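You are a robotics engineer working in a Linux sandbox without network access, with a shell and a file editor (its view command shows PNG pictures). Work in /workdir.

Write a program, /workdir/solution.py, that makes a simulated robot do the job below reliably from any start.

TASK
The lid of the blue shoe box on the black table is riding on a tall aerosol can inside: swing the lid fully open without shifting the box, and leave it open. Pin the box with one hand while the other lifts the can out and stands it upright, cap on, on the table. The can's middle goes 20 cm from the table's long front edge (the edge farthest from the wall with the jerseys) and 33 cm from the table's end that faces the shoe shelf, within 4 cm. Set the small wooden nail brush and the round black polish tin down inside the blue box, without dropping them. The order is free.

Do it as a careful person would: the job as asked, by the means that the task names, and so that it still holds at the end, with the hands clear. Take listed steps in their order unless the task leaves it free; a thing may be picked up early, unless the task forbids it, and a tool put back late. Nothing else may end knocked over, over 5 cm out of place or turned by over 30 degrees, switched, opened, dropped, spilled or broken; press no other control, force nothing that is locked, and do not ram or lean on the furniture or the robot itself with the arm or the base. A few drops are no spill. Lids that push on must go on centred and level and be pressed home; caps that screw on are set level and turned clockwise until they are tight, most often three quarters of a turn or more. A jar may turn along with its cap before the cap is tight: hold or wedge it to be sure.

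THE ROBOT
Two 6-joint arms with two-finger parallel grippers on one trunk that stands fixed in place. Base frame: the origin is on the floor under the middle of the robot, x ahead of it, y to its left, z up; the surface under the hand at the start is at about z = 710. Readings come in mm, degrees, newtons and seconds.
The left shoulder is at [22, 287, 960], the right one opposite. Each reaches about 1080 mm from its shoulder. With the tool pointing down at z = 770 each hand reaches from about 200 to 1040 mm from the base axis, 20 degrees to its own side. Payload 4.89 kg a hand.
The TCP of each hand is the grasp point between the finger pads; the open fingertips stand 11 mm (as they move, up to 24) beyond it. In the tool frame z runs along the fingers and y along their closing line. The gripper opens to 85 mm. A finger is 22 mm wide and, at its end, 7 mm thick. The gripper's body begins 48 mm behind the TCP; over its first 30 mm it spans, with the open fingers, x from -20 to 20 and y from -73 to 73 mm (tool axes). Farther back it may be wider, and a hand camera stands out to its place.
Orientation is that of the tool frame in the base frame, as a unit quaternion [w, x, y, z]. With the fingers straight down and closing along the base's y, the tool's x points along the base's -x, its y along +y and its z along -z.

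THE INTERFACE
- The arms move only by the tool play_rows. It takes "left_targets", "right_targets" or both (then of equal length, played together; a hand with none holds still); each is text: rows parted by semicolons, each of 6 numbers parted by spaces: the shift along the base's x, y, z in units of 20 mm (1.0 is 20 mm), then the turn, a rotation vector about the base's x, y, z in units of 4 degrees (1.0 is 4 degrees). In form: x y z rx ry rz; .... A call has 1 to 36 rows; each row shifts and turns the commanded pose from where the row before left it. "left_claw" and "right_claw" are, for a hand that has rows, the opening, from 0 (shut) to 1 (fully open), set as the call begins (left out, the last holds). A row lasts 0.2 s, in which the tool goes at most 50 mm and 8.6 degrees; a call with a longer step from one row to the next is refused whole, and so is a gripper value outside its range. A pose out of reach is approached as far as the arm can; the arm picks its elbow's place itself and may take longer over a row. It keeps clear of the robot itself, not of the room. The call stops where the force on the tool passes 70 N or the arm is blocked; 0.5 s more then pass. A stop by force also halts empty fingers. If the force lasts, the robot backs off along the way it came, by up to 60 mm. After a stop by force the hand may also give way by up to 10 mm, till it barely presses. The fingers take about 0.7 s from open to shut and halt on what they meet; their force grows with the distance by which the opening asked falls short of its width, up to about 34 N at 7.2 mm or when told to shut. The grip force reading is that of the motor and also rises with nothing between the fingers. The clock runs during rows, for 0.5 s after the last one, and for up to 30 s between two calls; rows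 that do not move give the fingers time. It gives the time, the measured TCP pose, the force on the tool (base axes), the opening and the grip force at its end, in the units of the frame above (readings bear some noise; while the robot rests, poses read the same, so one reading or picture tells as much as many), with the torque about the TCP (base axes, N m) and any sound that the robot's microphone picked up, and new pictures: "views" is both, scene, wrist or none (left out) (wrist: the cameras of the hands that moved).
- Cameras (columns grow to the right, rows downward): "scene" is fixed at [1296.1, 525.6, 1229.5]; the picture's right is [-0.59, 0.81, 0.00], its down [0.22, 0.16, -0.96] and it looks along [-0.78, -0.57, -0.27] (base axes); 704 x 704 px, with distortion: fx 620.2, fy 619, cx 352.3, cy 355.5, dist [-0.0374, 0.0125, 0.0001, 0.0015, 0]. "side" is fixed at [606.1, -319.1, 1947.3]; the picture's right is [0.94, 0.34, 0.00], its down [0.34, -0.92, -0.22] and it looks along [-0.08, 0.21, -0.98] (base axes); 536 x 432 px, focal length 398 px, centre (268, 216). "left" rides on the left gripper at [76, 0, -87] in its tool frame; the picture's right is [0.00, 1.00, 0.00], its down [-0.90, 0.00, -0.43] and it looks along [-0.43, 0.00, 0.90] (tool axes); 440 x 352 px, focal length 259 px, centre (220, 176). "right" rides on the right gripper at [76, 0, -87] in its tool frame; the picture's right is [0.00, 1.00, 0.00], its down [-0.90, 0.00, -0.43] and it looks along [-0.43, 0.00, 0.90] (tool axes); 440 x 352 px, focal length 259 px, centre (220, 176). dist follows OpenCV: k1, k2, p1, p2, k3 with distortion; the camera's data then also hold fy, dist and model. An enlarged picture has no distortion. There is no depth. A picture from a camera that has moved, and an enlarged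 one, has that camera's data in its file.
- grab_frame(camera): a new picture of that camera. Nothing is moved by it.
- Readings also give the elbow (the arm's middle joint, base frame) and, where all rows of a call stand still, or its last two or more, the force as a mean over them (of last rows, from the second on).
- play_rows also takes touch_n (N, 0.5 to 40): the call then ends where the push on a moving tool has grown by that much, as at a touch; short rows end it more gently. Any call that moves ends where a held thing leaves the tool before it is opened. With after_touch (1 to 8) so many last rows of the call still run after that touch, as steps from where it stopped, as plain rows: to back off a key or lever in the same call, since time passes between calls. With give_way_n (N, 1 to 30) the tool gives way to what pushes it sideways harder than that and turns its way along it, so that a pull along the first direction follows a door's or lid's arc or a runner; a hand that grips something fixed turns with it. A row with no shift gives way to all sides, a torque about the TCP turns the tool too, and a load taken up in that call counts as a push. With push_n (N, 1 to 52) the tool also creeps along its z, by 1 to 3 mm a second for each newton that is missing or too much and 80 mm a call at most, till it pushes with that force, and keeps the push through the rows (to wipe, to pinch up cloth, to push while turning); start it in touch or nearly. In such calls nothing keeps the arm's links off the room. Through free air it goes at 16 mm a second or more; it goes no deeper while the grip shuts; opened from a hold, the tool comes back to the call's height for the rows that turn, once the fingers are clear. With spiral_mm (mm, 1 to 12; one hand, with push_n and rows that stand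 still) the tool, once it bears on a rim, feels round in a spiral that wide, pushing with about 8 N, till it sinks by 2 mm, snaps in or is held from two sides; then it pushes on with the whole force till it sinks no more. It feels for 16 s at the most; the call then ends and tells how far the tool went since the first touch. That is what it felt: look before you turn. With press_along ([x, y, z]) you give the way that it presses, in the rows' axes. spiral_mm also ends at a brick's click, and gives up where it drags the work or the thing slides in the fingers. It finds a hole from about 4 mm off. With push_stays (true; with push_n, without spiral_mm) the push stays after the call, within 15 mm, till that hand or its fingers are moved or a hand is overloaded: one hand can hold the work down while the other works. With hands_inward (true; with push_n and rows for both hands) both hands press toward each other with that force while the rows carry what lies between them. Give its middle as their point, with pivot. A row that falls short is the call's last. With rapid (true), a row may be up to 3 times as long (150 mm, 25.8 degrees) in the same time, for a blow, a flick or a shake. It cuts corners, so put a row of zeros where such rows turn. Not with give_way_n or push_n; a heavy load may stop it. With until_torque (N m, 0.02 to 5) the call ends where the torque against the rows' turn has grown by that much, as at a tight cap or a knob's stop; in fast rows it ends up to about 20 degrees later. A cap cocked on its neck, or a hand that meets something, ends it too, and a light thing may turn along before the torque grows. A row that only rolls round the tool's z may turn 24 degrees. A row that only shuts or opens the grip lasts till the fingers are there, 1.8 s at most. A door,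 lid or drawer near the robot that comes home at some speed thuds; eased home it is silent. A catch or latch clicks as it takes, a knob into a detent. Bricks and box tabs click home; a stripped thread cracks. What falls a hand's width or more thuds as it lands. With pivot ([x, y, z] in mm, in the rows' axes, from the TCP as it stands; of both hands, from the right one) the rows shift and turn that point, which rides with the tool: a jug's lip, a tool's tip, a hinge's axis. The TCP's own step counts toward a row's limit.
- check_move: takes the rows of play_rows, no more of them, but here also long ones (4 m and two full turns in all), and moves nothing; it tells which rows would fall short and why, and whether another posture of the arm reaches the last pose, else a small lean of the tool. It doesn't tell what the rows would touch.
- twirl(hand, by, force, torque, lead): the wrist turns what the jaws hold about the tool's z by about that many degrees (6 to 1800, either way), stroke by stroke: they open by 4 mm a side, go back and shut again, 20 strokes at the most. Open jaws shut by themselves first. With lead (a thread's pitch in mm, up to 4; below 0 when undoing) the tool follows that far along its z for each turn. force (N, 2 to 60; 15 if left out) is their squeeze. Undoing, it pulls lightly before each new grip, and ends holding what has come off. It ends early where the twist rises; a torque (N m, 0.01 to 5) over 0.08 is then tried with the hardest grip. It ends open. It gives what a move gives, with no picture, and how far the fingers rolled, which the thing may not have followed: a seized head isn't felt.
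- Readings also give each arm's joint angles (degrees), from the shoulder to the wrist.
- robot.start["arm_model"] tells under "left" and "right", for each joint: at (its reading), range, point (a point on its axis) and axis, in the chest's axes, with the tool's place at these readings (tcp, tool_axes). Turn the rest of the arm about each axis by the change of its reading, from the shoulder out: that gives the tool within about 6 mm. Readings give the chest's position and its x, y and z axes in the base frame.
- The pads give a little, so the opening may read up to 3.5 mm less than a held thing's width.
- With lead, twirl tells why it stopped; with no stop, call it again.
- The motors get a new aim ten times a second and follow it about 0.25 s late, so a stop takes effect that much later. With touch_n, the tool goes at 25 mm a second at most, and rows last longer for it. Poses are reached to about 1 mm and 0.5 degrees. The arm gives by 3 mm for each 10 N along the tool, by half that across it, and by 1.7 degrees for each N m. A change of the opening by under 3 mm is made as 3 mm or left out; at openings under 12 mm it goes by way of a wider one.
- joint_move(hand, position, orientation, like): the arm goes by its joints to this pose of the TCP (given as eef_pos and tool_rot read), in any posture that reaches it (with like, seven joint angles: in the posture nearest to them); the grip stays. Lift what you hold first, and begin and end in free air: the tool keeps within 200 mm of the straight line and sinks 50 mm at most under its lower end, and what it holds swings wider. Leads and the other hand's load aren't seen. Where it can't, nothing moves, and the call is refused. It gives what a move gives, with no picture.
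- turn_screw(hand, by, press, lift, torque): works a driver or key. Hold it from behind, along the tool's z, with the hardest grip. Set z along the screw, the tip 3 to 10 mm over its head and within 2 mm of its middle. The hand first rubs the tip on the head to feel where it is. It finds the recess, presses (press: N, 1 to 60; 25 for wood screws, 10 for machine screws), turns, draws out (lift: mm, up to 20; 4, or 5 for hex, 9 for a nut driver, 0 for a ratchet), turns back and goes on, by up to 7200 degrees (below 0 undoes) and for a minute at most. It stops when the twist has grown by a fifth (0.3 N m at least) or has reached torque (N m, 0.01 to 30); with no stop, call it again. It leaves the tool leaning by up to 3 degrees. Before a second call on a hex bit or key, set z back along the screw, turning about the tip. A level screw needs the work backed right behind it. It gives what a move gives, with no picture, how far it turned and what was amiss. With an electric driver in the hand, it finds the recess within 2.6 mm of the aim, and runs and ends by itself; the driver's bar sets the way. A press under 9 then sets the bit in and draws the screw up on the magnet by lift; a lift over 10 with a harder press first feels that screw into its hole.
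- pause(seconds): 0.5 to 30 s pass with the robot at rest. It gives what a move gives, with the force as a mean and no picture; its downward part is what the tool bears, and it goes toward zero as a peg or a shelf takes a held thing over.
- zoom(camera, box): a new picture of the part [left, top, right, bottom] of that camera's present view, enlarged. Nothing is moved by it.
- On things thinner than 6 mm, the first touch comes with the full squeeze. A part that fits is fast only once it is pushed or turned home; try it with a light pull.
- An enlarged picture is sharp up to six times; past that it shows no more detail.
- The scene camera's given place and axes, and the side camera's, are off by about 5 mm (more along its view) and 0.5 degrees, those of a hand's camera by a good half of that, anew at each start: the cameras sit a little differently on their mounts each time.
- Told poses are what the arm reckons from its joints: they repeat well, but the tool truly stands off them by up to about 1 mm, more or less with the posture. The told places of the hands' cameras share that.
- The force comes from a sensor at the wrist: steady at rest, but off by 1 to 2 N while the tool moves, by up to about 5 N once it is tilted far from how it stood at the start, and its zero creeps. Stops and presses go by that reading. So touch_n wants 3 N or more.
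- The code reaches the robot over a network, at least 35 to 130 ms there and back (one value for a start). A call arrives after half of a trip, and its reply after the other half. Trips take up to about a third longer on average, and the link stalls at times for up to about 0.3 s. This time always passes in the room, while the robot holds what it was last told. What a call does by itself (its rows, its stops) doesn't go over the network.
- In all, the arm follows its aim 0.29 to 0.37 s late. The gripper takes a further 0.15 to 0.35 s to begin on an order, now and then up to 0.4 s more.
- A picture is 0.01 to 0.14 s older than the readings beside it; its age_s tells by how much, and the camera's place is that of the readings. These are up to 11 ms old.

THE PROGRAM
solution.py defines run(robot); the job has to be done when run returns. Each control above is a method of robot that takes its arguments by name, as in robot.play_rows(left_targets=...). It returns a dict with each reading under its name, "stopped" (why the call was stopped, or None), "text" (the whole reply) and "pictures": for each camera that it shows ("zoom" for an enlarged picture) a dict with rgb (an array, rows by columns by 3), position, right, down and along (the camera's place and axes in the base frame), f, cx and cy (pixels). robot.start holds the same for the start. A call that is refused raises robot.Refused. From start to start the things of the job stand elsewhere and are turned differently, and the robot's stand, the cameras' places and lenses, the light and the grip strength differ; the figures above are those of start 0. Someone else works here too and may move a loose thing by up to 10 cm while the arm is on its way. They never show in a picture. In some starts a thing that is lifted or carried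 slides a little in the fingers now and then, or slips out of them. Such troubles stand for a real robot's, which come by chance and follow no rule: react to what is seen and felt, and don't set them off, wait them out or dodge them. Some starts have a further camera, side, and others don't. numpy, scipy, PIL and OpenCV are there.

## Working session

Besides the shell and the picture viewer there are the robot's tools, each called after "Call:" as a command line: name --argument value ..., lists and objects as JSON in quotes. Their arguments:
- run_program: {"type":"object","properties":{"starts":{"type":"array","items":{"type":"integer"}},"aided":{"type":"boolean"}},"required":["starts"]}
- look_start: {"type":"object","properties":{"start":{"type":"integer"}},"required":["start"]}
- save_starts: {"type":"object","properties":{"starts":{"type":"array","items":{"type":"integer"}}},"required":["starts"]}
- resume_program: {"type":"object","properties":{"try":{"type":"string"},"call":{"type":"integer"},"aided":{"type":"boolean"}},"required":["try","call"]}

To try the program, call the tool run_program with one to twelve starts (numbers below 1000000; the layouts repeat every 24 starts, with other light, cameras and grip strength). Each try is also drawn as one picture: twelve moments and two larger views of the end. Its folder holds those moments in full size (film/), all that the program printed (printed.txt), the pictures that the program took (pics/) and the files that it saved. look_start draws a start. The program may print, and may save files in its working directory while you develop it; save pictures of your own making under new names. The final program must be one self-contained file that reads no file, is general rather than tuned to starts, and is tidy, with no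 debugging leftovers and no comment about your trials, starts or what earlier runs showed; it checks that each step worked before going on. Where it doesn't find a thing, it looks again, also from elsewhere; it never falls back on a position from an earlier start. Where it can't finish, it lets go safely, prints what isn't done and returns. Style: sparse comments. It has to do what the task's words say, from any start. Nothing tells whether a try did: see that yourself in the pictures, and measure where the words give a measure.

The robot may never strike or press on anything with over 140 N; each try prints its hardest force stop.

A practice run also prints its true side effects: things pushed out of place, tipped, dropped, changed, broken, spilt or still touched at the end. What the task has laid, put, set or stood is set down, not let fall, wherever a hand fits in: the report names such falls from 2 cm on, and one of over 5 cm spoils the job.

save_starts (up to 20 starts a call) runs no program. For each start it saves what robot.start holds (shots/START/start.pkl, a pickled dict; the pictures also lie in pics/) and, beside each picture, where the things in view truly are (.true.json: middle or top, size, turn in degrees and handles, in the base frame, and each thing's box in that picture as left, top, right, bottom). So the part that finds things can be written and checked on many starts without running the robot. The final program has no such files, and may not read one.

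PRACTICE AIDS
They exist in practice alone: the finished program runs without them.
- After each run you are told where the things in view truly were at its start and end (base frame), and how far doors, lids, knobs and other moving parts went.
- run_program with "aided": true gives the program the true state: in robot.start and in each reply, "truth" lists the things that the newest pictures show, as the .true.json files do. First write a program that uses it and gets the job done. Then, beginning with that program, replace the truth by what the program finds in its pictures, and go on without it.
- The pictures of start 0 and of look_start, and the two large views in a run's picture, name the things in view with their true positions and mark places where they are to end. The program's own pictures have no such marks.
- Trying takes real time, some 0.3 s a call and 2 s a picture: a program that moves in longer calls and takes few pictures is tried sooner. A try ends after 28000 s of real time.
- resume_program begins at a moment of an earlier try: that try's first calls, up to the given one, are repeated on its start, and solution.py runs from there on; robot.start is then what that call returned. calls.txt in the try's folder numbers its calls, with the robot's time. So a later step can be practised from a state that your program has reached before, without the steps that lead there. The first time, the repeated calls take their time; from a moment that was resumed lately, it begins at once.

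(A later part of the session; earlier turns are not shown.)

```bash
cd /workdir; cat dev/p1_geo.py; cat dev/p3_plan.py
```

```text
"""Open the shoe box, stand its can on the table, and set the brush and the tin down in it.

Lengths are in mm and angles in degrees. A pose is a pair (position, rotation matrix).
"""
from collections import namedtuple
from functools import partial
from itertools import product

import cv2
import numpy as np
from scipy import ndimage
from scipy.optimize import least_squares
from scipy.spatial.transform import Rotation

AHEAD, LEFT, UP = np.eye(3)
SIDE = {"left": 1, "right": -1}
OTHER = {"left": "right", "right": "left"}
FULL_OPENING = 85.0

TABLE_Z = 710.0
GOAL_FROM_FRONT, GOAL_FROM_END, GOAL_TOLERANCE = 200.0, 330.0, 40.0

BOX_U, BOX_V, BOX_HEIGHT, WALL = 113.0, 166.0, 119.0, 3.0
LID_LENGTH, LID_V, LID_BELOW, LID_ABOVE = 230.0, 171.0, 41.0, 2.0
LID_ON_CAN, LID_OPEN = 33.0, 165.0
CAP_HEIGHT = 52.0

Shape = namedtuple("Shape", "length width height rounding")
SHAPES = {
    "can": Shape(57.0, 57.0, 216.0, 28.5),
    "tin": Shape(74.0, 74.0, 23.0, 37.0),
    "brush": Shape(95.0, 36.0, 34.0, 12.0),
    "table": Shape(450.0, 1316.0, 0.0, 20.0),
}
Place = namedtuple("Place", "foot yaw")
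Solid = namedtuple("Solid", "centre axes half rounding", defaults=[0.0])


class Trouble(Exception):
    """A step that could not be done."""


# ---------------------------------------------------------------- geometry

def unit(v):
    return v / np.linalg.norm(v, axis=-1, keepdims=True)


def mix(a, b, angle):
    return np.cos(np.radians(angle)) * a + np.sin(np.radians(angle)) * b


def heading(yaw):
    return mix(AHEAD, LEFT, yaw)


def level_axes(yaw):
    return np.column_stack([heading(yaw), heading(yaw + 90), UP])


def tool_axes(along, closing):
    along = unit(along)
    closing = unit(closing - (closing @ along) * along)
    return np.column_stack([np.cross(closing, along), closing, along])


def downward(yaw, tilt=0.0):
    """Fingers down, tilted toward the heading `yaw`, which is also where the camera faces."""
    return tool_axes(mix(-UP, heading(yaw), tilt), heading(yaw + 90))


def at_height(point, z):
    return np.array([point[0], point[1], z], float)


def raised(pose, by):
    return pose[0] + by * UP, pose[1]


def backed(pose, by):
    return pose[0] - by * pose[1][:, 2], pose[1]


def turn_between(a, b):
    return Rotation.from_matrix(b @ a.T).as_rotvec(degrees=True)


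def trace(poses, step=30.0, turn=7.0):
    """The poses, with more between them so that no step exceeds the given shift and turn."""
    path = [poses[0]]
    for (p0, r0), (p1, r1) in zip(poses, poses[1:]):
        spin = turn_between(r0, r1)
        count = int(np.ceil(max(np.linalg.norm(p1 - p0) / step, np.linalg.norm(spin) / turn, 1)))
        parts = np.arange(1, count + 1)[:, None] / count
        turns = Rotation.from_rotvec(parts * spin, degrees=True).as_matrix()
        path += zip(p0 + parts * (p1 - p0), turns @ r0)
    return path


def block(low, high, origin=np.zeros(3), axes=np.eye(3)):
    low, high = np.array(low, float), np.array(high, float)
    return Solid(origin + axes @ (low + high) / 2, axes, np.abs(high - low) / 2)


def solid_of(name, place):
    length, width, height, rounding = SHAPES[name]
    half = np.array([length / 2 - rounding, width / 2 - rounding, height / 2])
    return Solid(place.foot + height / 2 * UP, level_axes(place.yaw), half, rounding)


def distance_to(solid, points):
    beyond = np.maximum(np.abs((points - solid.centre) @ solid.axes) - solid.half, 0)
    across = np.maximum(np.hypot(beyond[..., 0], beyond[..., 1]) - solid.rounding, 0)
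    return np.hypot(across, beyond[..., 2])


class ShoeBox(namedtuple("ShoeBox", "x y yaw lid")):
    """Its axes run from the hinge to the opening side (u), along the hinge (v) and up."""

    def point(self, u, v, height):
        return at_height(self, TABLE_Z) + level_axes(self.yaw) @ [u, v, height]

    def lid_frame(self):
        u, v = heading(self.yaw), heading(self.yaw + 90)
        axes = np.column_stack([mix(u, UP, self.lid), v, mix(UP, -u, self.lid)])
        return self.point(-BOX_U, 0, BOX_HEIGHT + 1), axes

    def lid_solid(self):
        return block([0, -LID_V, -LID_BELOW], [LID_LENGTH, LID_V, LID_ABOVE], *self.lid_frame())

    def walls(self):
        frame = self.point(0, 0, 0), level_axes(self.yaw)
        return [block([s * u, s * v, 0], [s * BOX_U, s * BOX_V, BOX_HEIGHT], *frame)
                for s in (1, -1) for u, v in ((BOX_U - WALL, -BOX_V), (-BOX_U, BOX_V - WALL))]

    def holds(self, point):
        u, v, _ = (point - self.point(0, 0, 0)) @ level_axes(self.yaw)
        return abs(u) < BOX_U and abs(v) < BOX_V


def table_point(table, from_front, from_shelf_end):
    depth, length, *_ = SHAPES["table"]
    offset = [from_front - depth / 2, length / 2 - from_shelf_end, 0]
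    return table.foot + level_axes(table.yaw) @ offset


def room_solids(table):
    """The robot's stand, and the zones behind the table where cartons are kept."""
    frame = table_point(table, 0, 0), level_axes(table.yaw)
    return [
        block([-100, -580, 0], [200, 580, 800]),
        block([-100, -45, 800], [60, 45, 1800]),
        block([542, -550, 0], [1300, -240, 135], *frame),
        block([542, -1090, 0], [1300, -760, 162], *frame),
    ]


# ---------------------------------------------------------------- the arms

UPPER_ARM, FOREARM, WRIST_OFFSET, WRIST_LINK, TOOL_LENGTH = 425.0, 392.0, 134.0, 100.0, 242.0
JOINT_LOW = np.array([-100.0, -60.0, 18.0, 20.0, 20.0, -170.0])
JOINT_HIGH = np.array([100.0, 100.0, 150.0, 255.0, 138.0, 170.0])


def arm_base(hand):
    return np.array([60.0, 420.0 * SIDE[hand], 960.0])


def posture(hand, path):
    """Elbow-up joint angles at each pose (NaN out of reach), and points along the links."""
    s, base = SIDE[hand], arm_base(hand)
    tips, axes = (np.array(part) for part in zip(*path))
    x, y, z = axes.transpose(2, 0, 1)
    wrist = tips - TOOL_LENGTH * z - base
    with np.errstate(invalid="ignore"):
        pan = np.arctan2(wrist[:, 1], wrist[:, 0])
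        pan += s * np.arcsin(WRIST_OFFSET / np.hypot(wrist[:, 0], wrist[:, 1]))
        out = heading(np.degrees(pan)[:, None])
        inward = s * np.cross(out, UP)
        dip = np.arctan2(-z[:, 2], (z * out).sum(1))
        link = mix(UP, out, np.degrees(dip)[:, None])
        end = wrist - WRIST_LINK * link - WRIST_OFFSET * inward
        elbow = np.arccos(((end ** 2).sum(1) - UPPER_ARM ** 2 - FOREARM ** 2)
                          / (2 * UPPER_ARM * FOREARM))
        bend = np.arccos((z * inward).sum(1))
    lift = np.arctan2((end * out).sum(1), end[:, 2])
    lift -= np.arctan2(FOREARM * np.sin(elbow), UPPER_ARM + FOREARM * np.cos(elbow))
    roll = s * np.arctan2(-(y * link).sum(1), -(x * link).sum(1))
    joints = np.degrees([-s * pan, lift, elbow, lift + elbow + np.pi / 2 - dip, bend, roll]).T

    knee = UPPER_ARM * mix(UP, out, np.degrees(lift)[:, None])
    links = [k * knee + 138 * inward for k in np.linspace(0.4, 1, 5)]
    links += [knee + k * (end - knee) for k in np.linspace(0, 1, 9)]
    links += [end + k * inward for k in (-15, 60)]
    links += [wrist - k * link for k in (120, 60)] + [wrist - k * z for k in (20, -25)]
    radii = np.array([72.0] * 6 + [50.0] * 14)
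    return joints, base + np.stack(links, 1), radii


def axes_at(hand, joints):
    s = SIDE[hand]
    pan, lift, elbow, nod, bend, roll = joints
    arm = Rotation.from_euler("ZYX", [-s * pan, lift + elbow - nod, s * (bend - 90)], degrees=True)
    return arm.as_matrix() @ downward(s * roll)


def joint_room(joints):
    """At each pose, the least angle left to a joint's limit; negative out of reach."""
    return np.nan_to_num(np.minimum(joints - JOINT_LOW, JOINT_HIGH - joints).min(1), nan=-90.0)


def fingertip(opening):
    """How far the fingertips stand beyond the TCP."""
    return np.sqrt(57.2 ** 2 - (opening / 2 - 5) ** 2) - 32.3


def hand_spheres(opening):
    """Rows of x, y, z and radius in the tool frame that cover the gripper and its camera."""
    tip, pad = fingertip(opening), opening / 2
    spheres = [(79, 0, -106, 26), (52, 0, -125, 16), (58, 0, -155, 16)]
    spheres += [(0, 0, z, 42) for z in (-125, -155, -185)]
    spheres += [(-44, y, z, 17) for y in (-12, 12) for z in (-105, -128)]
    spheres += [(0, y, z, 21) for y in (-53, -27, 0, 27, 53) for z in (-68, -90)]
    for x, y in product((1, -1), repeat=2):
        spheres += [(7.5 * x, y * (pad + 3.5), tip - 3.5, 4), (6 * x, y * (pad + 6), tip - 17, 6),
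                    (6 * x, y * (pad + 7), tip - 31, 7), (12 * x, y * pad, tip - 51, 8),
                    (6 * x, y * (pad + 16), tip - 52, 15)]
    return np.array(spheres, float)


def placed(spheres, path):
    tips, axes = (np.array(part) for part in zip(*path))
    return tips[:, None] + spheres[:, :3] @ axes.transpose(0, 2, 1)


def swept(hand, path, spheres):
    joints, links, radii = posture(hand, path)
    return joints, np.hstack([links, placed(spheres, path)]), np.r_[radii, spheres[:, 3]]


def gaps_to(solids, centres, radii):
    """At each pose, the least gap to the solids and, but for the fingers, to the table."""
    bulky = radii > 20
    gaps = [(distance_to(solid, centres) - radii).min(1) for solid in solids]
    gaps.append((centres[:, bulky, 2] - radii[bulky]).min(1) - TABLE_Z)
    return np.nan_to_num(np.min(gaps, 0), nan=-50.0)


def clearance(hand, path, solids, spheres):
    """The least gap along a path; -inf if the arm can't follow it."""
    joints, centres, radii = swept(hand, path, spheres)
    if joint_room(joints).min() < 0 or np.abs(np.diff(joints, axis=0)).max(initial=0) > 60:
        return -np.inf
    return gaps_to(solids, centres, radii).min()


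# ---------------------------------------------------------------- planning

STRADDLE_DEPTH, STRADDLE_ENTRY = 16.0, 60.0
LID_TIPS_FROM, LID_TIPS_BY, LID_PLAY = 88.0, 128.0, 5.5
SLOPES, SKEWS = np.arange(4, 40, 7), np.arange(-40, 41, 8)


def straddle(box, end, radius, flip, slope, skew):
    """The pose in which the open fingers loosely fork the lid's edge at one end of the box."""
    hinge, axes = box.lid_frame()
    outward, along_hinge, normal = axes.T
    pointing = mix(mix(-end * along_hinge, heading(box.yaw), skew), -UP, slope)
    turn = tool_axes(pointing, flip * np.cross(pointing, outward))
    across = unit(pointing - (pointing @ outward) * outward)
    sine, cosine = across @ normal, abs(across @ along_hinge)
    corner = hinge + axes @ [radius, end * LID_V, LID_ABOVE if sine > 0 else -LID_BELOW]
    inward = turn[:, 1] * np.sign(turn[:, 1] @ normal) * (-1 if sine > 0 else 1)
    depth = STRADDLE_DEPTH + 12 * abs(sine)
    span = (LID_ABOVE + LID_BELOW + depth * abs(sine)) / cosine
    tip = corner + depth * across + span / 2 * inward
    return tip - fingertip(FULL_OPENING) * pointing, turn


def cheapest_track(costs):
    """The cheapest way through a stack of cost grids, by one cell at most from grid to grid."""
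    totals = [costs[0]]
    for cost in costs[1:]:
        totals.append(cost + ndimage.minimum_filter(totals[-1], 3, mode="nearest"))
    cells = [np.unravel_index(totals[-1].argmin(), totals[-1].shape)]
    for total in totals[-2::-1]:
        apart = np.abs(np.indices(total.shape) - np.reshape(cells[-1], (2, 1, 1))).max(0)
        cells.append(np.unravel_index(np.where(apart > 1, np.inf, total).argmin(), total.shape))
    return totals[-1].min(), cells[::-1]


def straddle_costs(hand, box, poses, solids):
    """The lid lies on one finger while it rises and on the other once it has tipped over."""
    leans = [-LID_PLAY] * bool(box.lid < LID_TIPS_BY) + [LID_PLAY] * bool(box.lid > LID_TIPS_FROM)
    lids = [box._replace(lid=box.lid + lean).lid_solid() for lean in leans]
    joints, centres, radii = swept(hand, poses, hand_spheres(FULL_OPENING))
    behind_pads = radii > 7
    radial, _, across = (np.array([axes[:, 2] for _, axes in poses]) @ box.lid_frame()[1]).T
    return (np.exp((12 - gaps_to(solids, centres, radii)) / 5)
            + np.exp((5 - gaps_to(lids, centres[:, behind_pads], radii[behind_pads])) / 3)
            + np.exp(-joint_room(joints) / 4)
            + 0.1 * radial ** 2 + (3.0 if len(lids) == 2 else 0.3) * across ** 2)


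def lid_swings(box, final, solids):
    """Ways to swing the lid to the final angle, best first, as (hand, path)."""
    stages = [(box._replace(lid=angle), 0) for angle in np.linspace(box.lid, final, 12)]
    stages = [(box, STRADDLE_ENTRY), *stages, (stages[-1][0], STRADDLE_ENTRY)]
    spheres = hand_spheres(FULL_OPENING)
    swings = []
    for end, radius, flip in product((1, -1), (205, 185, 165, 145), (1, -1)):
        options = [[backed(straddle(stage, end, radius, flip, *aim), back)
                    for aim in product(SLOPES, SKEWS)] for stage, back in stages]
        for hand in SIDE:
            costs = [straddle_costs(hand, stage, poses, solids).reshape(len(SLOPES), len(SKEWS))
                     for (stage, _), poses in zip(stages, options)]
            total, cells = cheapest_track(costs)
            cells[0], cells[-1] = cells[1], cells[-2]
            path = [poses[i * len(SKEWS) + j] for poses, (i, j) in zip(options, cells)]
            if total < 30 and clearance(hand, path, solids, spheres) > 2:
                swings.append((-total, (hand, path)))
    return ranked(swings)


def arm_solids(hand, pose):
    _, centres, radii = swept(hand, [pose], hand_spheres(FULL_OPENING))
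    return [Solid(centre, np.eye(3), 0.8 * radius * UP, radius)
            for centre, radius in zip(centres[0], radii) if radius > 10]


def held_spheres(name, place, pose):
    """Spheres in the tool frame over a thing that is gripped at this pose."""
    length, width, height, _ = SHAPES[name]
    radius = width / 2
    if name == "can":
        offsets = np.linspace(radius / 2, height - radius / 2, 9)[:, None] * UP
    else:
        offsets = np.linspace(-1, 1, 3)[:, None] * (length / 2 - radius) * heading(place.yaw)
        offsets = offsets + height / 2 * UP
    centres = (place.foot + offsets - pose[0]) @ pose[1]
    return np.column_stack([centres, np.full(len(centres), radius)])


def ease(hand, path, solids, spheres):
    """A score that grows with the room around a path and in the joints; -inf if there is none."""
    gap = clearance(hand, path, solids, spheres)
    if gap < 4:
        return -np.inf
    return min(gap, 30) + min(joint_room(posture(hand, path)[0]).min(), 20) / 2


def ranked(scored):
    """Of (score, choice) pairs, the choices that are possible, best first."""
    return [choice for score, choice in sorted(scored, key=lambda entry: -entry[0]) if score > -np.inf]


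def best(scored):
    return next(iter(ranked(scored)), None)


def route(hand, start, goal, solids, spheres):
    """A clear path between two poses along which the wrist stays within its range."""
    def crossing(a, b):
        joints = posture(hand, [a, b])[0]
        if np.isnan(joints).any():
            return [a, b]
        count = 2 + int(np.abs(joints[1] - joints[0]).max() / 25)
        return [(a[0] + k * (b[0] - a[0]), axes_at(hand, joints[0] + k * (joints[1] - joints[0])))
                for k in np.linspace(0, 1, count)]

    def via(pose, height, pull):
        inward = unit(at_height(arm_base(hand) - pose[0], 0))
        return at_height(pose[0], max(pose[0][2], TABLE_Z + height)) + pull * inward, pose[1]

    joints, *body = swept(hand, [start, goal], spheres)
    least_room = min(0, joint_room(joints).min()) - 2
    wanted = min(30, gaps_to(solids, *body).min() - 1)
    found = []
    for pulls in ((0, 0), (80, 0), (0, 80), (80, 80), (-80, 0), (0, -80), (180, 0), (0, 180)):
        for height in (0, 220, 290, 360, 430, 520):
            middle = crossing(via(start, height, pulls[0]), via(goal, height, pulls[1]))
            poses = [start, *middle, goal]
            joints, *body = swept(hand, trace(poses, 15, 5), spheres)
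            if joint_room(joints).min() < least_room or np.abs(np.diff(joints, axis=0)).max() > 60:
                continue
            gap = gaps_to(solids, *body).min()
            if gap >= wanted:
                return poses
            if gap > min(4, wanted - 2):
                found.append((gap, poses))
    return best(found)


def gaze(hand, target, distance, tilt, roll=0.0):
    """The pose that points the fingers at a target from the side of the arm's base."""
    x, y, _ = target - arm_base(hand)
    return backed((target, downward(np.degrees(np.arctan2(y, x)), tilt) @ level_axes(roll)), distance)


def rest_pose(hand):
    return np.array([400.0, 360.0 * SIDE[hand], TABLE_Z + 570]), downward(0, 8)


CAN_GRIP_HEIGHT, CAN_APPROACH = 141.0, 75.0
WIDE = {"can": FULL_OPENING, "tin": FULL_OPENING, "brush": 66.0}
HOVER, POISED = 170.0, 50.0
Grip = namedtuple("Grip", "hand turn tilt lean")


def top_grip(name, place, grip):
    """The pose that holds the tin or the brush with the fingertips just off the surface."""
    axes = downward(place.yaw + grip.turn, grip.tilt)
    axes = axes @ Rotation.from_euler("x", grip.lean, degrees=True).as_matrix()
    width = SHAPES[name].width
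    lowest = np.abs(axes[2]) @ [11, width / 2 + 7, fingertip(width)]
    return place.foot + (lowest + 3.5) * UP, axes


def rate_pick(name, place, grip, solids):
    spheres = hand_spheres(WIDE[name])
    pose = top_grip(name, place, grip)
    path = trace([backed(pose, HOVER), pose], 20)
    score = ease(grip.hand, path, solids, spheres)
    if score > -np.inf:
        score += 2 * min(clearance(grip.hand, path, solids, spheres), 12)
    score -= abs(grip.tilt) + abs(grip.lean) + pose[1][0, 0]
    return score - np.linalg.norm(pose[0] - arm_base(grip.hand)) / 20


def plan_pick(name, place, solids):
    """A grip on the tin or the brush: from straight above if there is room, else slanted."""
    turns = np.arange(-180, 180, 15) if name == "tin" else (0, 180)
    leans = (0,) if name == "tin" else (0, 8, -8, 16, -16, 24, -24)
    grips = map(Grip._make, product(SIDE, turns, (0, 15, -15, 30, -30), leans))
    return best((rate_pick(name, place, grip, solids), grip) for grip in grips)


def plan_slide(name, place, solids):
    """For a thing with no room for a grip: a hand and the poses between which it draws it out."""
    def room(shift):
        points = placed(load, [(place.foot + shift, np.eye(3))])[0]
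        return min(np.min(distance_to(solid, points + height * UP) - load[:, 3])
                   for solid in solids for height in (0, 60, 120, 180))

    load = held_spheres(name, place, (place.foot, np.eye(3)))
    shifts = [by * heading(yaw) for by in (30, 50, 80, 120) for yaw in range(0, 360, 15)]
    shift = best((min(room(shift), 70) - np.linalg.norm(shift) / 5, shift) for shift in shifts
                 if min(room(part * shift) for part in (0.2, 0.4, 0.6, 0.8)) > min(room(0) - 1, 10))
    if shift is None:
        return None
    # Pressed behind its middle, the thing slides without tipping.
    contact = place.foot + SHAPES[name].height * UP - 7 * unit(shift)
    scored = []
    for hand, yaw, tilt in product(SIDE, range(-180, 180, 15), (0, 12, -12, 25, -25, 45, -45)):
        axes = downward(yaw, tilt)
        start = contact - axes @ [11 * np.sign(tilt), 0, fingertip(0)], axes
        end = start[0] + shift, axes
        path = trace([backed(start, HOVER), start, end, backed(end, HOVER)], 20)
        scored.append((ease(hand, path, solids, hand_spheres(0)) - abs(tilt), (hand, start, end)))
    return best(scored)


def plan_set_down(name, grip, feet, solids):
    """Of the (foot, bonus) choices, where and how to set down the tin or the brush."""
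    spheres = hand_spheres(WIDE[name])
    scored = []
    for (foot, bonus), yaw in product(feet, np.arange(-180, 180, 20)):
        place = Place(foot, yaw)
        pose = top_grip(name, place, grip)
        path = trace([raised(pose, HOVER), pose], 20)
        load = held_spheres(name, place, pose)
        centres = placed(load, path)
        room = min((distance_to(solid, centres) - load[:, 3]).min() for solid in solids)
        if room > 10:
            score = ease(grip.hand, path, solids, spheres) + min(room, 35) + bonus
            scored.append((score - pose[1][0, 0], place))
    return best(scored)


def can_grip(foot, yaw, tilt):
    """A side grip on the body, between the cap and the box's rim, with the camera on top."""
    return foot + CAN_GRIP_HEIGHT * UP, downward(yaw, tilt) @ level_axes(180)


def pin_poses(box, can_foot, solids):
    """Where the right hand's shut fingers can bear down on the rim, away from the can, best first."""
    rim_u, rim_v = BOX_U - WALL / 2, BOX_V - WALL / 2
    spots = [(u, s * rim_v, 90) for u in (-60, 0, 60) for s in (1, -1)]
    spots += [(rim_u, v, 0) for v in (-135, 135)]
    scored = []
    for (u, v, across), turn in product(spots, (0, 180)):
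        tip = box.point(u, v, BOX_HEIGHT)
        pose = tip + fingertip(0) * UP, downward(box.yaw + across + turn)
        score = ease("right", trace([raised(pose, 120), pose]), solids, hand_spheres(0))
        score += min(np.linalg.norm((tip - can_foot)[:2]), 200) / 5 - (tip[1] - can_foot[1]) / 10
        scored.append((score, pose))
    return ranked(scored)


def plan_can(can, goal, solids):
    """The left hand's poses to take the can and to stand it, and the height to carry it at."""
    spheres = hand_spheres(FULL_OPENING)
    palm = spheres[spheres[:, 3] > 10]

    def rated(foot, tilt):
        for yaw in range(-150, 151, 15):
            pose = can_grip(foot, yaw, tilt)
            path = trace([backed(pose, CAN_APPROACH), pose, raised(pose, 150)], 20)
            if clearance("left", path, solids, spheres) > 2:
                yield ease("left", path, solids, palm), yaw, pose

    def room(foot):
        axis = foot + np.linspace(0, 300, 31)[:, None] * UP
        return min(distance_to(solid, axis).min() for solid in solids) - SHAPES["can"].rounding

    feet = [goal] + [goal + by * heading(yaw) for by in (8, 16, 24) for yaw in range(0, 360, 30)]
    foot = max(feet, key=lambda foot: min(room(foot), 18) - np.linalg.norm(foot - goal) / 4)
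    pairs = ranked((a + b - abs(take - stand) / 30 + tilt, (start, end)) for tilt in (68, 58)
                   for (a, take, start), (b, stand, end) in product(rated(can.foot, tilt), rated(foot, tilt))
                   if abs(take - stand) < 170)
    for (start, end), lift in product(pairs[:60], (160, 210, 260)):
        loaded = np.vstack([spheres, held_spheres("can", can, start)])
        path = trace([raised(start, lift), raised(end, lift)], 15, 5)
        if clearance("left", path, solids, loaded) > min(10, room(foot) - 2):
            return start, end, lift
    return None
```

```bash
cd /workdir; cat dev/p2_vis.py; cat dev/p2b_things.py; cat dev/spy.py; cat dev/x_slide.py
```

```text
# ---------------------------------------------------------------- pictures

class View(namedtuple("View", "camera rgb position axes focal centre dist")):
    """A picture with its camera's place; the columns of `axes` are right, down and along."""

    @classmethod
    def of(cls, picture, camera):
        axes = np.column_stack([picture[name] for name in ("right", "down", "along")])
        focal = np.array([picture["f"], picture.get("fy", picture["f"])])
        centre = np.array([picture["cx"], picture["cy"]]) - 0.5
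        return cls(camera, picture["rgb"], np.array(picture["position"]), axes, focal, centre,
                   picture.get("dist"))

    def adjusted(self, mounts):
        """With the camera shifted and turned on its mount, in its own axes."""
        if self.camera not in mounts:
            return self
        shift, turn = np.split(mounts[self.camera], 2)
        return self._replace(position=self.position + self.axes @ shift,
                             axes=self.axes @ Rotation.from_rotvec(turn, degrees=True).as_matrix())

    def project(self, points):
        local = (points - self.position) @ self.axes
        x, y = np.moveaxis(local[..., :2] / np.maximum(local[..., 2:], 1e-3), -1, 0)
        if self.dist is not None:
            k1, k2, p1, p2, k3 = self.dist
            r = np.minimum(x * x + y * y, 2)
            gain = 1 + r * (k1 + r * (k2 + r * k3))
            x, y = (x * gain + 2 * p1 * x * y + p2 * (r + 2 * x * x),
                    y * gain + 2 * p2 * x * y + p1 * (r + 2 * y * y))
        return np.stack([x, y], -1) * self.focal + self.centre

    def rays(self, pixels):
        flat = (pixels - self.centre) / self.focal
        if self.dist is not None:
            flat = cv2.undistortPoints(flat[:, None], np.eye(3), np.asarray(self.dist, float))[:, 0]
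        return np.column_stack([flat, np.ones(len(flat))]) @ self.axes.T

    def shows(self, pixels):
        """Whether the pixels lie in the picture and off the hand's own open fingers."""
        inside = ((pixels > 2) & (pixels < np.array(self.rgb.shape[1::-1]) - 3)).all(-1)
        if self.camera not in SIDE:
            return inside
        x, y = np.moveaxis((pixels - self.centre) / self.focal, -1, 0)
        return inside & ((y < 0.12) | (np.abs(x) < 0.3)) & (y < 0.6)


def sample(image, pixels):
    x, y = np.moveaxis(np.clip(pixels, -1e4, 1e4).astype(np.float32), -1, 0)
    return cv2.remap(image, x, y, cv2.INTER_LINEAR, borderMode=cv2.BORDER_REPLICATE)


def channels(rgb, blur=0.7):
    return np.moveaxis(cv2.GaussianBlur(rgb.astype(np.float32), (0, 0), blur), -1, 0)


def warmth(rgb):
    red, green, blue = channels(rgb)
    return (red + green) / 2 - blue


def blueness(rgb):
    red, green, blue = np.log(channels(rgb, 1.5) + 8)
    return blue - (red + green) / 2


def yellowness(rgb):
    red, green, blue = channels(rgb)
    return (3 * green - red - 2 * blue) / (red + green + 40)


def find_edges(image, pixels, normals, reach):
    """The steepest rise of the image along each normal: its place and its height."""
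    steps = np.arange(-reach - 1.5, reach + 1.75, 0.5)
    profile = sample(image, pixels[:, None] + steps[:, None] * normals[:, None])
    profile = ndimage.gaussian_filter1d(profile, 1.0, axis=1, mode="nearest")
    rise = profile[:, 4:] - profile[:, :-4]
    peak = rise[:, 1:-1].argmax(1) + 1
    before, top, after = (rise[np.arange(len(rise)), peak + k] for k in (-1, 0, 1))
    fine = np.clip((after - before) / np.maximum(2 * top - before - after, 1e-6) / 4, -0.25, 0.25)
    return pixels + (steps[peak + 2] + fine)[:, None] * normals, top


def plane_grid(low, high, z, pitch):
    x, y = np.meshgrid(*(np.arange(a, b, pitch) for a, b in zip(low, high)), indexing="ij")
    return np.stack([x, y, np.full(x.shape, z)], -1)


# ---------------------------------------------------------------- finding the box

# The body and the lid are trays between two corners; a face is (tray, axis, low or high side).
TRAYS = np.array([[[-BOX_U, -BOX_V, 0], [BOX_U, BOX_V, BOX_HEIGHT]],
                  [[0, -LID_V, -LID_BELOW], [LID_LENGTH, LID_V, LID_ABOVE]]])
OPEN_FACES = [(0, 2, 1), (1, 2, 0), (1, 0, 0)]
FACES = [face for face in product((0, 1), (0, 1, 2), (0, 1)) if face not in OPEN_FACES]


def tray_frames(box):
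    return [(box.point(0, 0, 0), level_axes(box.yaw)), box.lid_frame()]


def cast(box, origin, rays):
    """What each ray meets (-1 the blue outside, 1 the plain inside, 0 nothing), and how far."""
    met, depth = np.zeros(len(rays)), np.full(len(rays), np.inf)
    local = [((origin - base) @ axes, (rays @ axes).T) for base, axes in tray_frames(box)]
    for part, axis, side in FACES:
        (start, along), tray = local[part], TRAYS[part]
        reach = (tray[side][axis] - start[axis]) / (along[axis] + 1e-12)
        hit = (reach > 0) & (reach < depth)
        for other in (axis - 1, axis - 2):
            value = start[other] + reach * along[other]
            hit &= (value > tray[0][other]) & (value < tray[1][other])
        depth[hit] = reach[hit]
        met[hit] = -1 if (start[axis] > tray[side][axis]) == side else 1
    return met, depth


def face_borders():
    """Rows of tray, point, direction and inward normal along the border of every face."""
    rows = []
    for (part, axis, side), swap, end in product(FACES, (1, 2), (0, 1)):
        tray, running, fixed = TRAYS[part], (axis + swap) % 3, (axis - swap) % 3
        for value in np.arange(tray[0][running] + 6, tray[1][running] - 5, 8):
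            point = np.zeros(3)
            point[[axis, running, fixed]] = tray[side][axis], value, tray[end][fixed]
            rows.append(np.r_[part, point, np.eye(3)[running], np.eye(3)[axis] * (1 - 2 * side)])
    rows = np.array(rows)
    return rows[np.unique(rows[:, :7], axis=0, return_index=True)[1]]


BORDERS = face_borders()


def on_trays(box, parts, points):
    body, lid = (base + points @ axes.T for base, axes in tray_frames(box))
    return np.where(parts[:, None] > 0, lid, body)


def box_edges(box, view):
    """The borders at which the view should change colour, with normals toward the warmer side."""
    parts, (points, directions, inward) = BORDERS[:, 0], np.hsplit(BORDERS[:, 1:], 3)
    world = on_trays(box, parts, points)
    pixels = view.project(world)
    tangents = view.project(on_trays(box, parts, points + directions)) - pixels
    normals = unit(tangents[:, ::-1] * [1, -1] + 1e-9)
    ahead, behind = (cast(box, view.position, view.rays(pixels + k * normals))[0] for k in (3, -3))
    keep = (ahead != behind) & view.shows(pixels)
    keep &= cast(box, view.position, world - view.position)[1] > 0.999
    points = points + WALL * inward * (np.maximum(ahead, behind) > 0)[:, None]
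    return parts[keep], points[keep], (normals * np.sign(ahead - behind)[:, None])[keep]


def match_box(box, view, image, reach):
    """The box's borders with the edges found near them; the last item tells which are clear."""
    parts, points, normals = box_edges(box, view)
    if not len(parts):
        return parts, points, normals, normals, np.zeros(0, bool)
    found, height = find_edges(image, view.project(on_trays(box, parts, points)), normals, reach)
    return parts, points, normals, found, height > 7


def box_misfit(box, view, parts, points, normals, found):
    return ((view.project(on_trays(box, parts, points)) - found) * normals).sum(1)


def box_support(box, views, images):
    """The share of the body's borders, and of the lid's, that the views show in their place."""
    seen, expected = np.zeros(2), np.full(2, 10.0)
    for view, image in zip(views, images):
        *match, clear = match_box(box, view, image, 5)
        good = clear & (np.abs(box_misfit(box, view, *match)) < 2.5)
        seen += np.bincount(match[0][good].astype(int), minlength=2)
        expected += np.bincount(match[0].astype(int), minlength=2)
    return seen / expected


def fit_box(box, views, loose=(), reaches=(14, 8, 4, 3)):
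    """Fit the box to the views' edges, together with the mounts of the loose cameras."""
    images = [warmth(view.rgb) for view in views]
    spread = np.ravel([np.repeat([3.0, 0.3] if name in SIDE else [6.0, 0.5], 3) for name in loose])

    def unpack(values):
        mounts = dict(zip(loose, values[4:].reshape(-1, 6)))
        return ShoeBox(*values[:4]), [view.adjusted(mounts) for view in views], mounts

    def residuals(values, matches, scale):
        trial, moved, _ = unpack(values)
        off = np.concatenate([box_misfit(trial, view, *match) for view, match in zip(moved, matches)])
        return np.r_[np.sign(off) * scale * np.sqrt(np.log1p((off / scale) ** 2)), values[4:] / spread]

    values = np.r_[box, np.zeros(len(spread))]
    for reach in reaches:
        box, moved, _ = unpack(values)
        matches = [match_box(box, view, image, reach) for view, image in zip(moved, images)]
        matches = [[item[clear] for item in match] for *match, clear in matches]
        values = least_squares(residuals, values, args=(matches, reach / 5), max_nfev=12,
                               x_scale=np.r_[3, 3, 1, 1, spread]).x
    box, moved, mounts = unpack(values)
    return box, box_support(box, moved, images), mounts


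def colour_probes(views, middle):
    """For each view, rays around the box and how blue and how plain they are."""
    probes = []
    for view in views:
        target = at_height(middle, TABLE_Z + BOX_HEIGHT)
        scale = view.focal / np.linalg.norm(target - view.position)
        pixels = view.project(target) + plane_grid((-392, -392), (393, 393), 0, 14)[..., :2] * scale
        shown = view.shows(pixels)
        if shown.any():
            blue = sample(blueness(view.rgb), pixels)[shown] > 0.2
            plain = sample(warmth(view.rgb), pixels)[shown] > 25
            probes.append((view.position, view.rays(pixels[shown]), blue - 0.4, (plain - 0.6) / 2))
    return probes


def agreement(box, probes):
    total = 0
    for origin, rays, blue, plain in probes:
        met, _ = cast(box, origin, rays)
        total += blue[met < 0].sum() + plain[met > 0].sum()
    return total


def rough_box(views, lid):
    """The box's place and turn that best explain the colours in the views."""
    votes = 0
    for view, height in product(views, (60, 120, 180)):
        grid = plane_grid((350, -600), (1100, 600), TABLE_Z + height, 10)
        pixels = view.project(grid)
        votes = votes + 1.0 * (sample(blueness(view.rgb), pixels) > 0.2) * view.shows(pixels)
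    middle = grid.reshape(-1, 3)[ndimage.gaussian_filter(votes, 7).argmax(), :2]
    probes = colour_probes(views, middle)

    def climb(box, steps):
        score = agreement(box, probes)
        for step in steps:
            for change in np.vstack([np.eye(3, 4), -np.eye(3, 4)]) * [step, step, step / 4, 0]:
                trial = ShoeBox(*(box + change))
                score, box = max((score, box), (agreement(trial, probes), trial))
        return score, box

    starts = sorted(climb(ShoeBox(*middle, yaw, lid), (32, 32, 16)) for yaw in range(0, 360, 30))
    return max(climb(box, (16, 16, 8, 8, 4)) for _, box in starts[-3:])[1]


def refit_box(box, views):
    """The box near its last place, with its lid at whatever angle, and the views' support."""
    probes, images = colour_probes(views, box), [warmth(view.rgb) for view in views]
    box = max((box._replace(lid=lid) for lid in range(0, 171, 5)), key=lambda box: agreement(box, probes))
    box = max((box._replace(lid=box.lid + change) for change in range(-16, 17, 2)),
              key=lambda box: box_support(box, views, images)[1])
    return fit_box(box, views, reaches=(8, 4, 3))[:2]


# ---------------------------------------------------------------- finding the other things

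OUTLINE_HEIGHT = {"tin": 23.0, "brush": 32.0}


def grid_around(middle, reach, pitch):
    return plane_grid(middle[:2] - reach, middle[:2] + reach, middle[2], pitch)


def bird_view(view, grid, box):
    """The picture laid onto a level grid, and where that grid is in sight."""
    pixels = view.project(grid)
    depth = cast(box, view.position, grid.reshape(-1, 3) - view.position)[1]
    seen = view.shows(pixels) & (depth.reshape(grid.shape[:2]) > 0.999)
    return sample(view.rgb.astype(np.float32), pixels), seen


def slope(image):
    return np.gradient(image, axis=-2) + 1j * np.gradient(image, axis=-1)


def falling(image, noise):
    """The way the image falls, as complex numbers whose size saturates at 1."""
    rise = slope(image)
    return -rise / (np.abs(rise) + noise)


def edge_directions(rgb, seen, blur=0.7):
    """Edge normals at twice their angle, as complex numbers whose size saturates at 1."""
    doubled = (slope(np.log(channels(rgb, blur) + 25)) ** 2).sum(0)
    grain = np.percentile(np.abs(doubled[seen]), 40) if seen.any() else 0
    return seen * doubled / (np.abs(doubled) + 6 * grain + 1e-9)


def template(name, yaw, pitch, width):
    """Around a thing, the distance beyond its outline, a band along that, and the way outward."""
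    core = solid_of(name, Place(np.zeros(3), yaw))
    size = pitch * np.ceil(((np.abs(core.axes) @ core.half)[:2] + core.rounding + 3 * width) / pitch)
    patch = plane_grid(-size, size + pitch / 2, 0, pitch)
    beyond = distance_to(core._replace(rounding=0), patch) - core.rounding
    return beyond, np.exp(-(beyond / width) ** 2), slope(beyond)


def mean_over(image, weights):
    weights = weights / np.abs(weights).sum()
    parts = (np.real, np.imag) if np.iscomplexobj(weights) else (np.real,)
    return sum(cv2.filter2D(part(image).astype(np.float32), -1, part(weights).astype(np.float32),
                            borderType=cv2.BORDER_CONSTANT) for part in parts)


def ramp(values, low, high):
    return np.clip((values - low) / (high - low), 0, 1)


def peak_of(scores, grid, yaws):
    turn, *cell = np.unravel_index(np.argmax(scores), np.shape(scores))
    return np.max(scores), Place(at_height(grid[tuple(cell)], TABLE_Z), yaws[turn])


def find_table(views, box):
    """How well the views show the table's outline, and its place."""
    pitch, yaws = 4.0, np.arange(-12, 12.1, 0.5)
    grid = plane_grid((100, -1000), (1150, 1000), TABLE_Z, pitch)
    laid = [bird_view(view, grid, box) for view in views]
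    edges = sum(edge_directions(*each) for each in laid) / np.maximum(sum(seen for _, seen in laid), 1)
    templates = (template("table", yaw, pitch, pitch) for yaw in yaws)
    return peak_of([mean_over(edges, band * outward ** 2) for _, band, outward in templates], grid, yaws)


def tin_scores(rgb, seen, pitch, blur, yaws):
    """A dark disc with gold lettering in the middle: maps of its outline's and its colours' match."""
    beyond, band, outward = template("tin", 0, pitch, max(pitch, 1.5))
    rim = abs(beyond + 5) < 3
    gold = ramp(ndimage.white_tophat(warmth(rgb), int(18 / pitch)), 8, 25)
    lettered = ramp(mean_over(gold, beyond < -14) - mean_over(gold, rim) / 2, 0.03, 0.2)
    dark = mean_over(seen & (rgb[..., 0] < 150), rim)
    return [(mean_over(edge_directions(rgb, seen, blur), band * outward ** 2), lettered * dark ** 2)]


def brush_scores(rgb, seen, pitch, blur, yaws):
    """The same, at each yaw, for a wooden block that is warmer than its ground on all sides."""
    warm = warmth(rgb)
    fall = falling(ndimage.gaussian_filter(warm, 1.5 / pitch), 3 * pitch) * seen
    for yaw in yaws:
        beyond, band, outward = template("brush", yaw, pitch, 2.5)
        side = np.round((np.angle(outward, deg=True) - yaw) / 90) % 4
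        yield (np.min([mean_over(fall, band * outward * (side == k)) for k in range(4)], 0),
               mean_over(ramp(warm, 25, 45), beyond < -3) ** 3)


def find_lying(name, view, box, middle, reach):
    """How well the view shows the tin or the brush within reach of a point, and its place."""
    def search(middle, reach, pitch, yaws, colour_weight):
        border = int(60 / pitch)
        inner = np.s_[border:-border, border:-border]
        grid = grid_around(middle + OUTLINE_HEIGHT[name] * UP, reach + border * pitch, pitch)
        blur = 0.7 * max(1, (view.position[2] - TABLE_Z) / view.focal[0] / pitch)
        maps = (tin_scores if name == "tin" else brush_scores)(*bird_view(view, grid, box), pitch, blur, yaws)
        scores = [(outline * colour ** colour_weight)[inner] for outline, colour in maps]
        score, (foot, yaw) = peak_of(scores, grid[inner], yaws)
        return score, Place(foot + WALL * box.holds(foot) * UP, yaw if name == "brush" else 0)

    score, rough = search(middle, reach, 2.0, np.arange(0, 180, 7.5), 1)
    return score, search(rough.foot, 7, 0.7, rough.yaw + np.arange(-5, 6), 0)[1]


def find_can(view, box, middle, reach):
    """How well the view shows the cap of an upright can within reach of a point, and its place.

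    The yellow cap ends at the far half of its top rim and at the near half of its lower rim.
    """
    pitch, scores, colour = 1.2, 1, 0
    beyond, band, outward = template("can", 0, pitch, 2.0)
    for depth, tint, noise, facing in ((2, yellowness, 0.01, -1), (CAP_HEIGHT - 1, warmth, 4, 1)):
        grid = grid_around(middle + (SHAPES["can"].height - depth) * UP, reach + 40, pitch)
        rgb, seen = bird_view(view, grid, box)
        fall = falling(tint(rgb), noise) * seen
        fall *= facing * (fall * ((view.position - grid) @ [1, -1j, 0])).real > 0
        scores = scores * np.sqrt(2 * np.maximum(mean_over(fall, band * outward), 0))
        colour = np.maximum(colour, ramp(yellowness(rgb), 0.18, 0.3))
    score, (foot, _) = peak_of([scores * mean_over(colour, beyond < -3)], grid, [0])
    return score, Place(foot + WALL * box.holds(foot) * UP, 0)


import pickle, re, traceback, sys, zlib, time
TRUTH = {}
LOG = []
NAMES = {'can': 'air freshener can', 'tin': 'sealed tin of shoe polish', 'brush': 'nail brush'}
np.set_printoptions(precision=1, suppress=True, legacy='1.21')
def T_all():
    o = {n: (tuple(int(x) for x in TRUTH[k]['centre']), int(TRUTH[k].get('yaw', 0)), int(TRUTH[k].get('tilt', 0))) for n, k in {**NAMES, 'box': 'shoe box'}.items() if k in TRUTH and 'centre' in TRUTH[k]}
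    if 'shoe box lid' in TRUTH: o['lid'] = TRUTH['shoe box lid']['now']
    return o
class Spy:
    def __init__(s, robot):
        s.r = robot; s.start = robot.start; s.Refused = robot.Refused; s.n = 0; s.last = robot.start; s.lines = []
        s.note('start', robot.start, {})
    def note(s, name, r, kw):
        where = '>'.join(f.name for f in traceback.extract_stack()[-12:-2] if f.name not in ('run', '<listcomp>', '<genexpr>', 'move', '<module>', 'play', 'try_move', 'view') and f.filename == Spy.note.__code__.co_filename)
        old = T_all()
        for t in r.get('truth', []):
            if t['name'] != 'shoe box' or abs(t['size'][0] - 226) < 2: TRUTH[t['name']] = t
        ch = {k: v for k, v in T_all().items() if old.get(k) != v}
        if 'left_eef_pos' in r: s.last = r
        L = s.last
        ex = [l for l in r['text'].split('\n') if not re.match(r'(t:|(left|right)_|chest|.*joints allow|.*times; it has|every row)', l)]
        if name in ('grab_frame', 'zoom'): ex = [kw['camera']]
        h = 'left' if 'left_targets' in kw or kw.get('camera') == 'left' else 'right'
        s.lines.append(f"{s.n} t={L['t']} {name} {where} {h[0]} {L[h+'_eef_pos']} F{L[h+'_ft_force']} w{L[h+'_gripper_width']} {ex or ''} {ch or ''}")
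        for cam, p in r.get('pictures', {}).items():
            q = dict(p); q['rgb'] = cv2.imencode('.png', p['rgb'])[1]
            LOG.append(dict(n=s.n, where=where, camera=kw.get('camera', cam), zoom=cam == 'zoom', pic=q, truth=dict(TRUTH), reading={k: v for k, v in L.items() if k not in ('pictures', 'truth', 'text')}))
    def __getattr__(s, name):
        def call(**kw):
            r = getattr(s.r, name)(**kw); s.n += 1; s.note(name, r, kw); return r
        return call
_run = run
def run(robot):
    spy = Spy(robot)
    import builtins
    def quiet(*a):
        line = re.sub(r'(\.\d\d)\d+', r'\1', ' '.join(str(x) for x in a))
        spy.lines.append('   >> ' + line)
        if line[0].isupper(): builtins.print(line)
    globals()['print'] = quiet
    try: _run(spy)
    except Exception: builtins.print(traceback.format_exc()[-500:]); quiet(traceback.format_exc())
    pickle.dump(LOG, open('log.pkl', 'wb')); open('trace.txt', 'w').write('\n'.join(spy.lines))

_pp = plan_pick; _seen = {"tin"}
def plan_pick(name, place, solids):
    if name not in _seen:
        _seen.add(name); return None
    return _pp(name, place, solids)
```

```bash
cd /workdir; ls runs | tail -8; grep -n "slide_out" runs/014_start18/trace.txt | cut -c1-520
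```

```text
012_start2414
012_start2419
012_start2420
012_start2422
012_start2423
013_start18
014_start18
014_start22
94:73 t=201.8 play_rows pack>bring>pick>slide_out>look_closely r [780.2, -220.5, 1000.5] F[0.5, -0.1, 0.1] w85.2  
95:74 t=201.8 grab_frame pack>bring>pick>slide_out>look_closely>look r [780.2, -220.5, 1000.5] F[0.5, -0.1, 0.1] w85.2 ['right'] 
97:75 t=206.3 play_rows pack>bring>pick>slide_out>bear_down>travel r [813.7, -212.2, 887.1] F[0.6, 0.0, 0.2] w85.2  
98:76 t=209.2 play_rows pack>bring>pick>slide_out>bear_down>set_opening r [813.7, -212.2, 887.2] F[0.5, -0.1, 0.1] w0.0  
99:77 t=210.9 play_rows pack>bring>pick>slide_out>bear_down r [835.0, -212.1, 790.2] F[0.3, 0.0, 0.3] w0.0  
100:78 t=212.4 play_rows pack>bring>pick>slide_out>bear_down>lower r [839.3, -212.3, 780.4] F[0.4, 0.0, 0.0] w0.0  
101:79 t=215.6 play_rows pack>bring>pick>slide_out>bear_down>lower r [838.6, -212.2, 769.4] F[0.4, 0.0, 0.7] w0.0 ["stopped in row 13 (right hand): the force on the tool changed by as much as was asked; the commanded pose now lies on the row's line, as far along as the tool got"] 
103:80 t=217.8 play_rows pack>bring>pick>slide_out>bear_down r [838.6, -212.2, 769.4] F[-0.4, 0.0, 4.1] w0.0  
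104:81 t=219.5 play_rows pack>bring>pick>slide_out r [826.2, -199.9, 769.7] F[0.5, 0.1, 0.0] w0.0 ['stops so far: 1, the hardest at 70 N', 'stopped in row 6 (right hand): the force on the tool passed its limit at 70 N (the readings are from after the stop); the commanded pose is now the measured one'] {'brush': ((826, -194, 727), -90, 0)}
105:82 t=222.4 play_rows pack>bring>pick>slide_out r [782.8, -191.3, 937.3] F[0.3, 0.0, -0.5] w0.0 ['stops so far: 1, the hardest at 70 N'] 
106:83 t=225.3 play_rows pack>bring>pick>slide_out>set_opening r [782.8, -191.2, 937.2] F[0.1, -0.2, -0.3] w85.2 ['stops so far: 1, the hardest at 70 N'] 
107:84 t=225.3 grab_frame pack>bring>pick>slide_out>look r [782.8, -191.2, 937.2] F[0.1, -0.2, -0.3] w85.2 ['right'] 
```

```bash
cd /workdir; grep -n "slide_out" runs/014_start22/trace.txt | cut -c1-420; cat dev/lg.py
```

```text
125:94 t=254.0 play_rows pack>bring>pick>slide_out>look_closely r [747.9, -266.9, 1000.5] F[0.5, -0.3, 0.5] w85.2  
126:95 t=254.0 grab_frame pack>bring>pick>slide_out>look_closely>look r [747.9, -266.9, 1000.5] F[0.5, -0.3, 0.5] w85.2 ['right'] 
128:96 t=259.5 play_rows pack>bring>pick>slide_out>bear_down>travel r [812.6, -255.0, 889.0] F[0.7, -0.1, 0.3] w85.2  
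129:97 t=262.4 play_rows pack>bring>pick>slide_out>bear_down>set_opening r [812.6, -255.0, 889.1] F[0.6, -0.1, 0.7] w0.0  
130:98 t=264.0 play_rows pack>bring>pick>slide_out>bear_down r [812.7, -254.3, 788.8] F[1.0, 0.6, 0.5] w0.0  
131:99 t=265.5 play_rows pack>bring>pick>slide_out>bear_down>lower r [812.5, -254.3, 778.5] F[0.5, -0.2, 0.3] w0.0  
132:100 t=268.6 play_rows pack>bring>pick>slide_out>bear_down>lower r [812.8, -254.7, 767.6] F[0.3, 0.0, 0.7] w0.0 ["stopped in row 12 (right hand): the force on the tool changed by as much as was asked; the commanded pose now lies on the row's line, as far along as the tool got"] 
134:101 t=270.9 play_rows pack>bring>pick>slide_out>bear_down r [812.7, -254.7, 767.5] F[-0.4, 0.0, 4.8] w0.0  
135:102 t=273.2 play_rows pack>bring>pick>slide_out r [783.0, -254.9, 767.6] F[2.4, -0.2, 4.7] w0.0  {'brush': ((781, -253, 727), -72, 0)}
136:103 t=275.8 play_rows pack>bring>pick>slide_out r [782.3, -254.2, 937.1] F[0.4, 0.0, 0.1] w0.0  
137:104 t=278.7 play_rows pack>bring>pick>slide_out>set_opening r [782.0, -254.2, 936.9] F[0.6, 0.1, 0.4] w85.2  
138:105 t=278.7 grab_frame pack>bring>pick>slide_out>look r [782.0, -254.2, 936.9] F[0.6, 0.1, 0.4] w85.2 ['right'] 
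import pickle,glob,cv2,numpy as np
def load(d):
    L=pickle.load(open(f'/workdir/runs/{d}/log.pkl','rb'))
    for e in L: e['pic']['rgb']=cv2.imdecode(e['pic']['rgb'],1); e['run']=d
    good=None
    for e in L:
        b=e['truth'].get('shoe box')
        if b and abs(b['size'][0]-226)<2: good=b
        elif good: e['truth']['shoe box']=good
    return L
def runs(pat): return sorted(p.split('/')[-2] for p in glob.glob(f'/workdir/runs/{pat}/log.pkl'))
def sheet(ims,cols,path='v.png',size=(440,352),labels=None):
    out=[]
    for i,im in enumerate(ims):
        if im.ndim==2: im=np.dstack([im]*3)
        im=cv2.resize(np.ascontiguousarray(im).astype(np.uint8),size,interpolation=cv2.INTER_AREA)
        if labels: cv2.putText(im,str(labels[i]),(3,14),0,.45,(0,255,0),1)
        out.append(im)
    while len(out)%cols: out.append(out[0]*0)
    cv2.imwrite(path,np.vstack([np.hstack(out[i:i+cols]) for i in range(0,len(out),cols)])[...,::-1])
```

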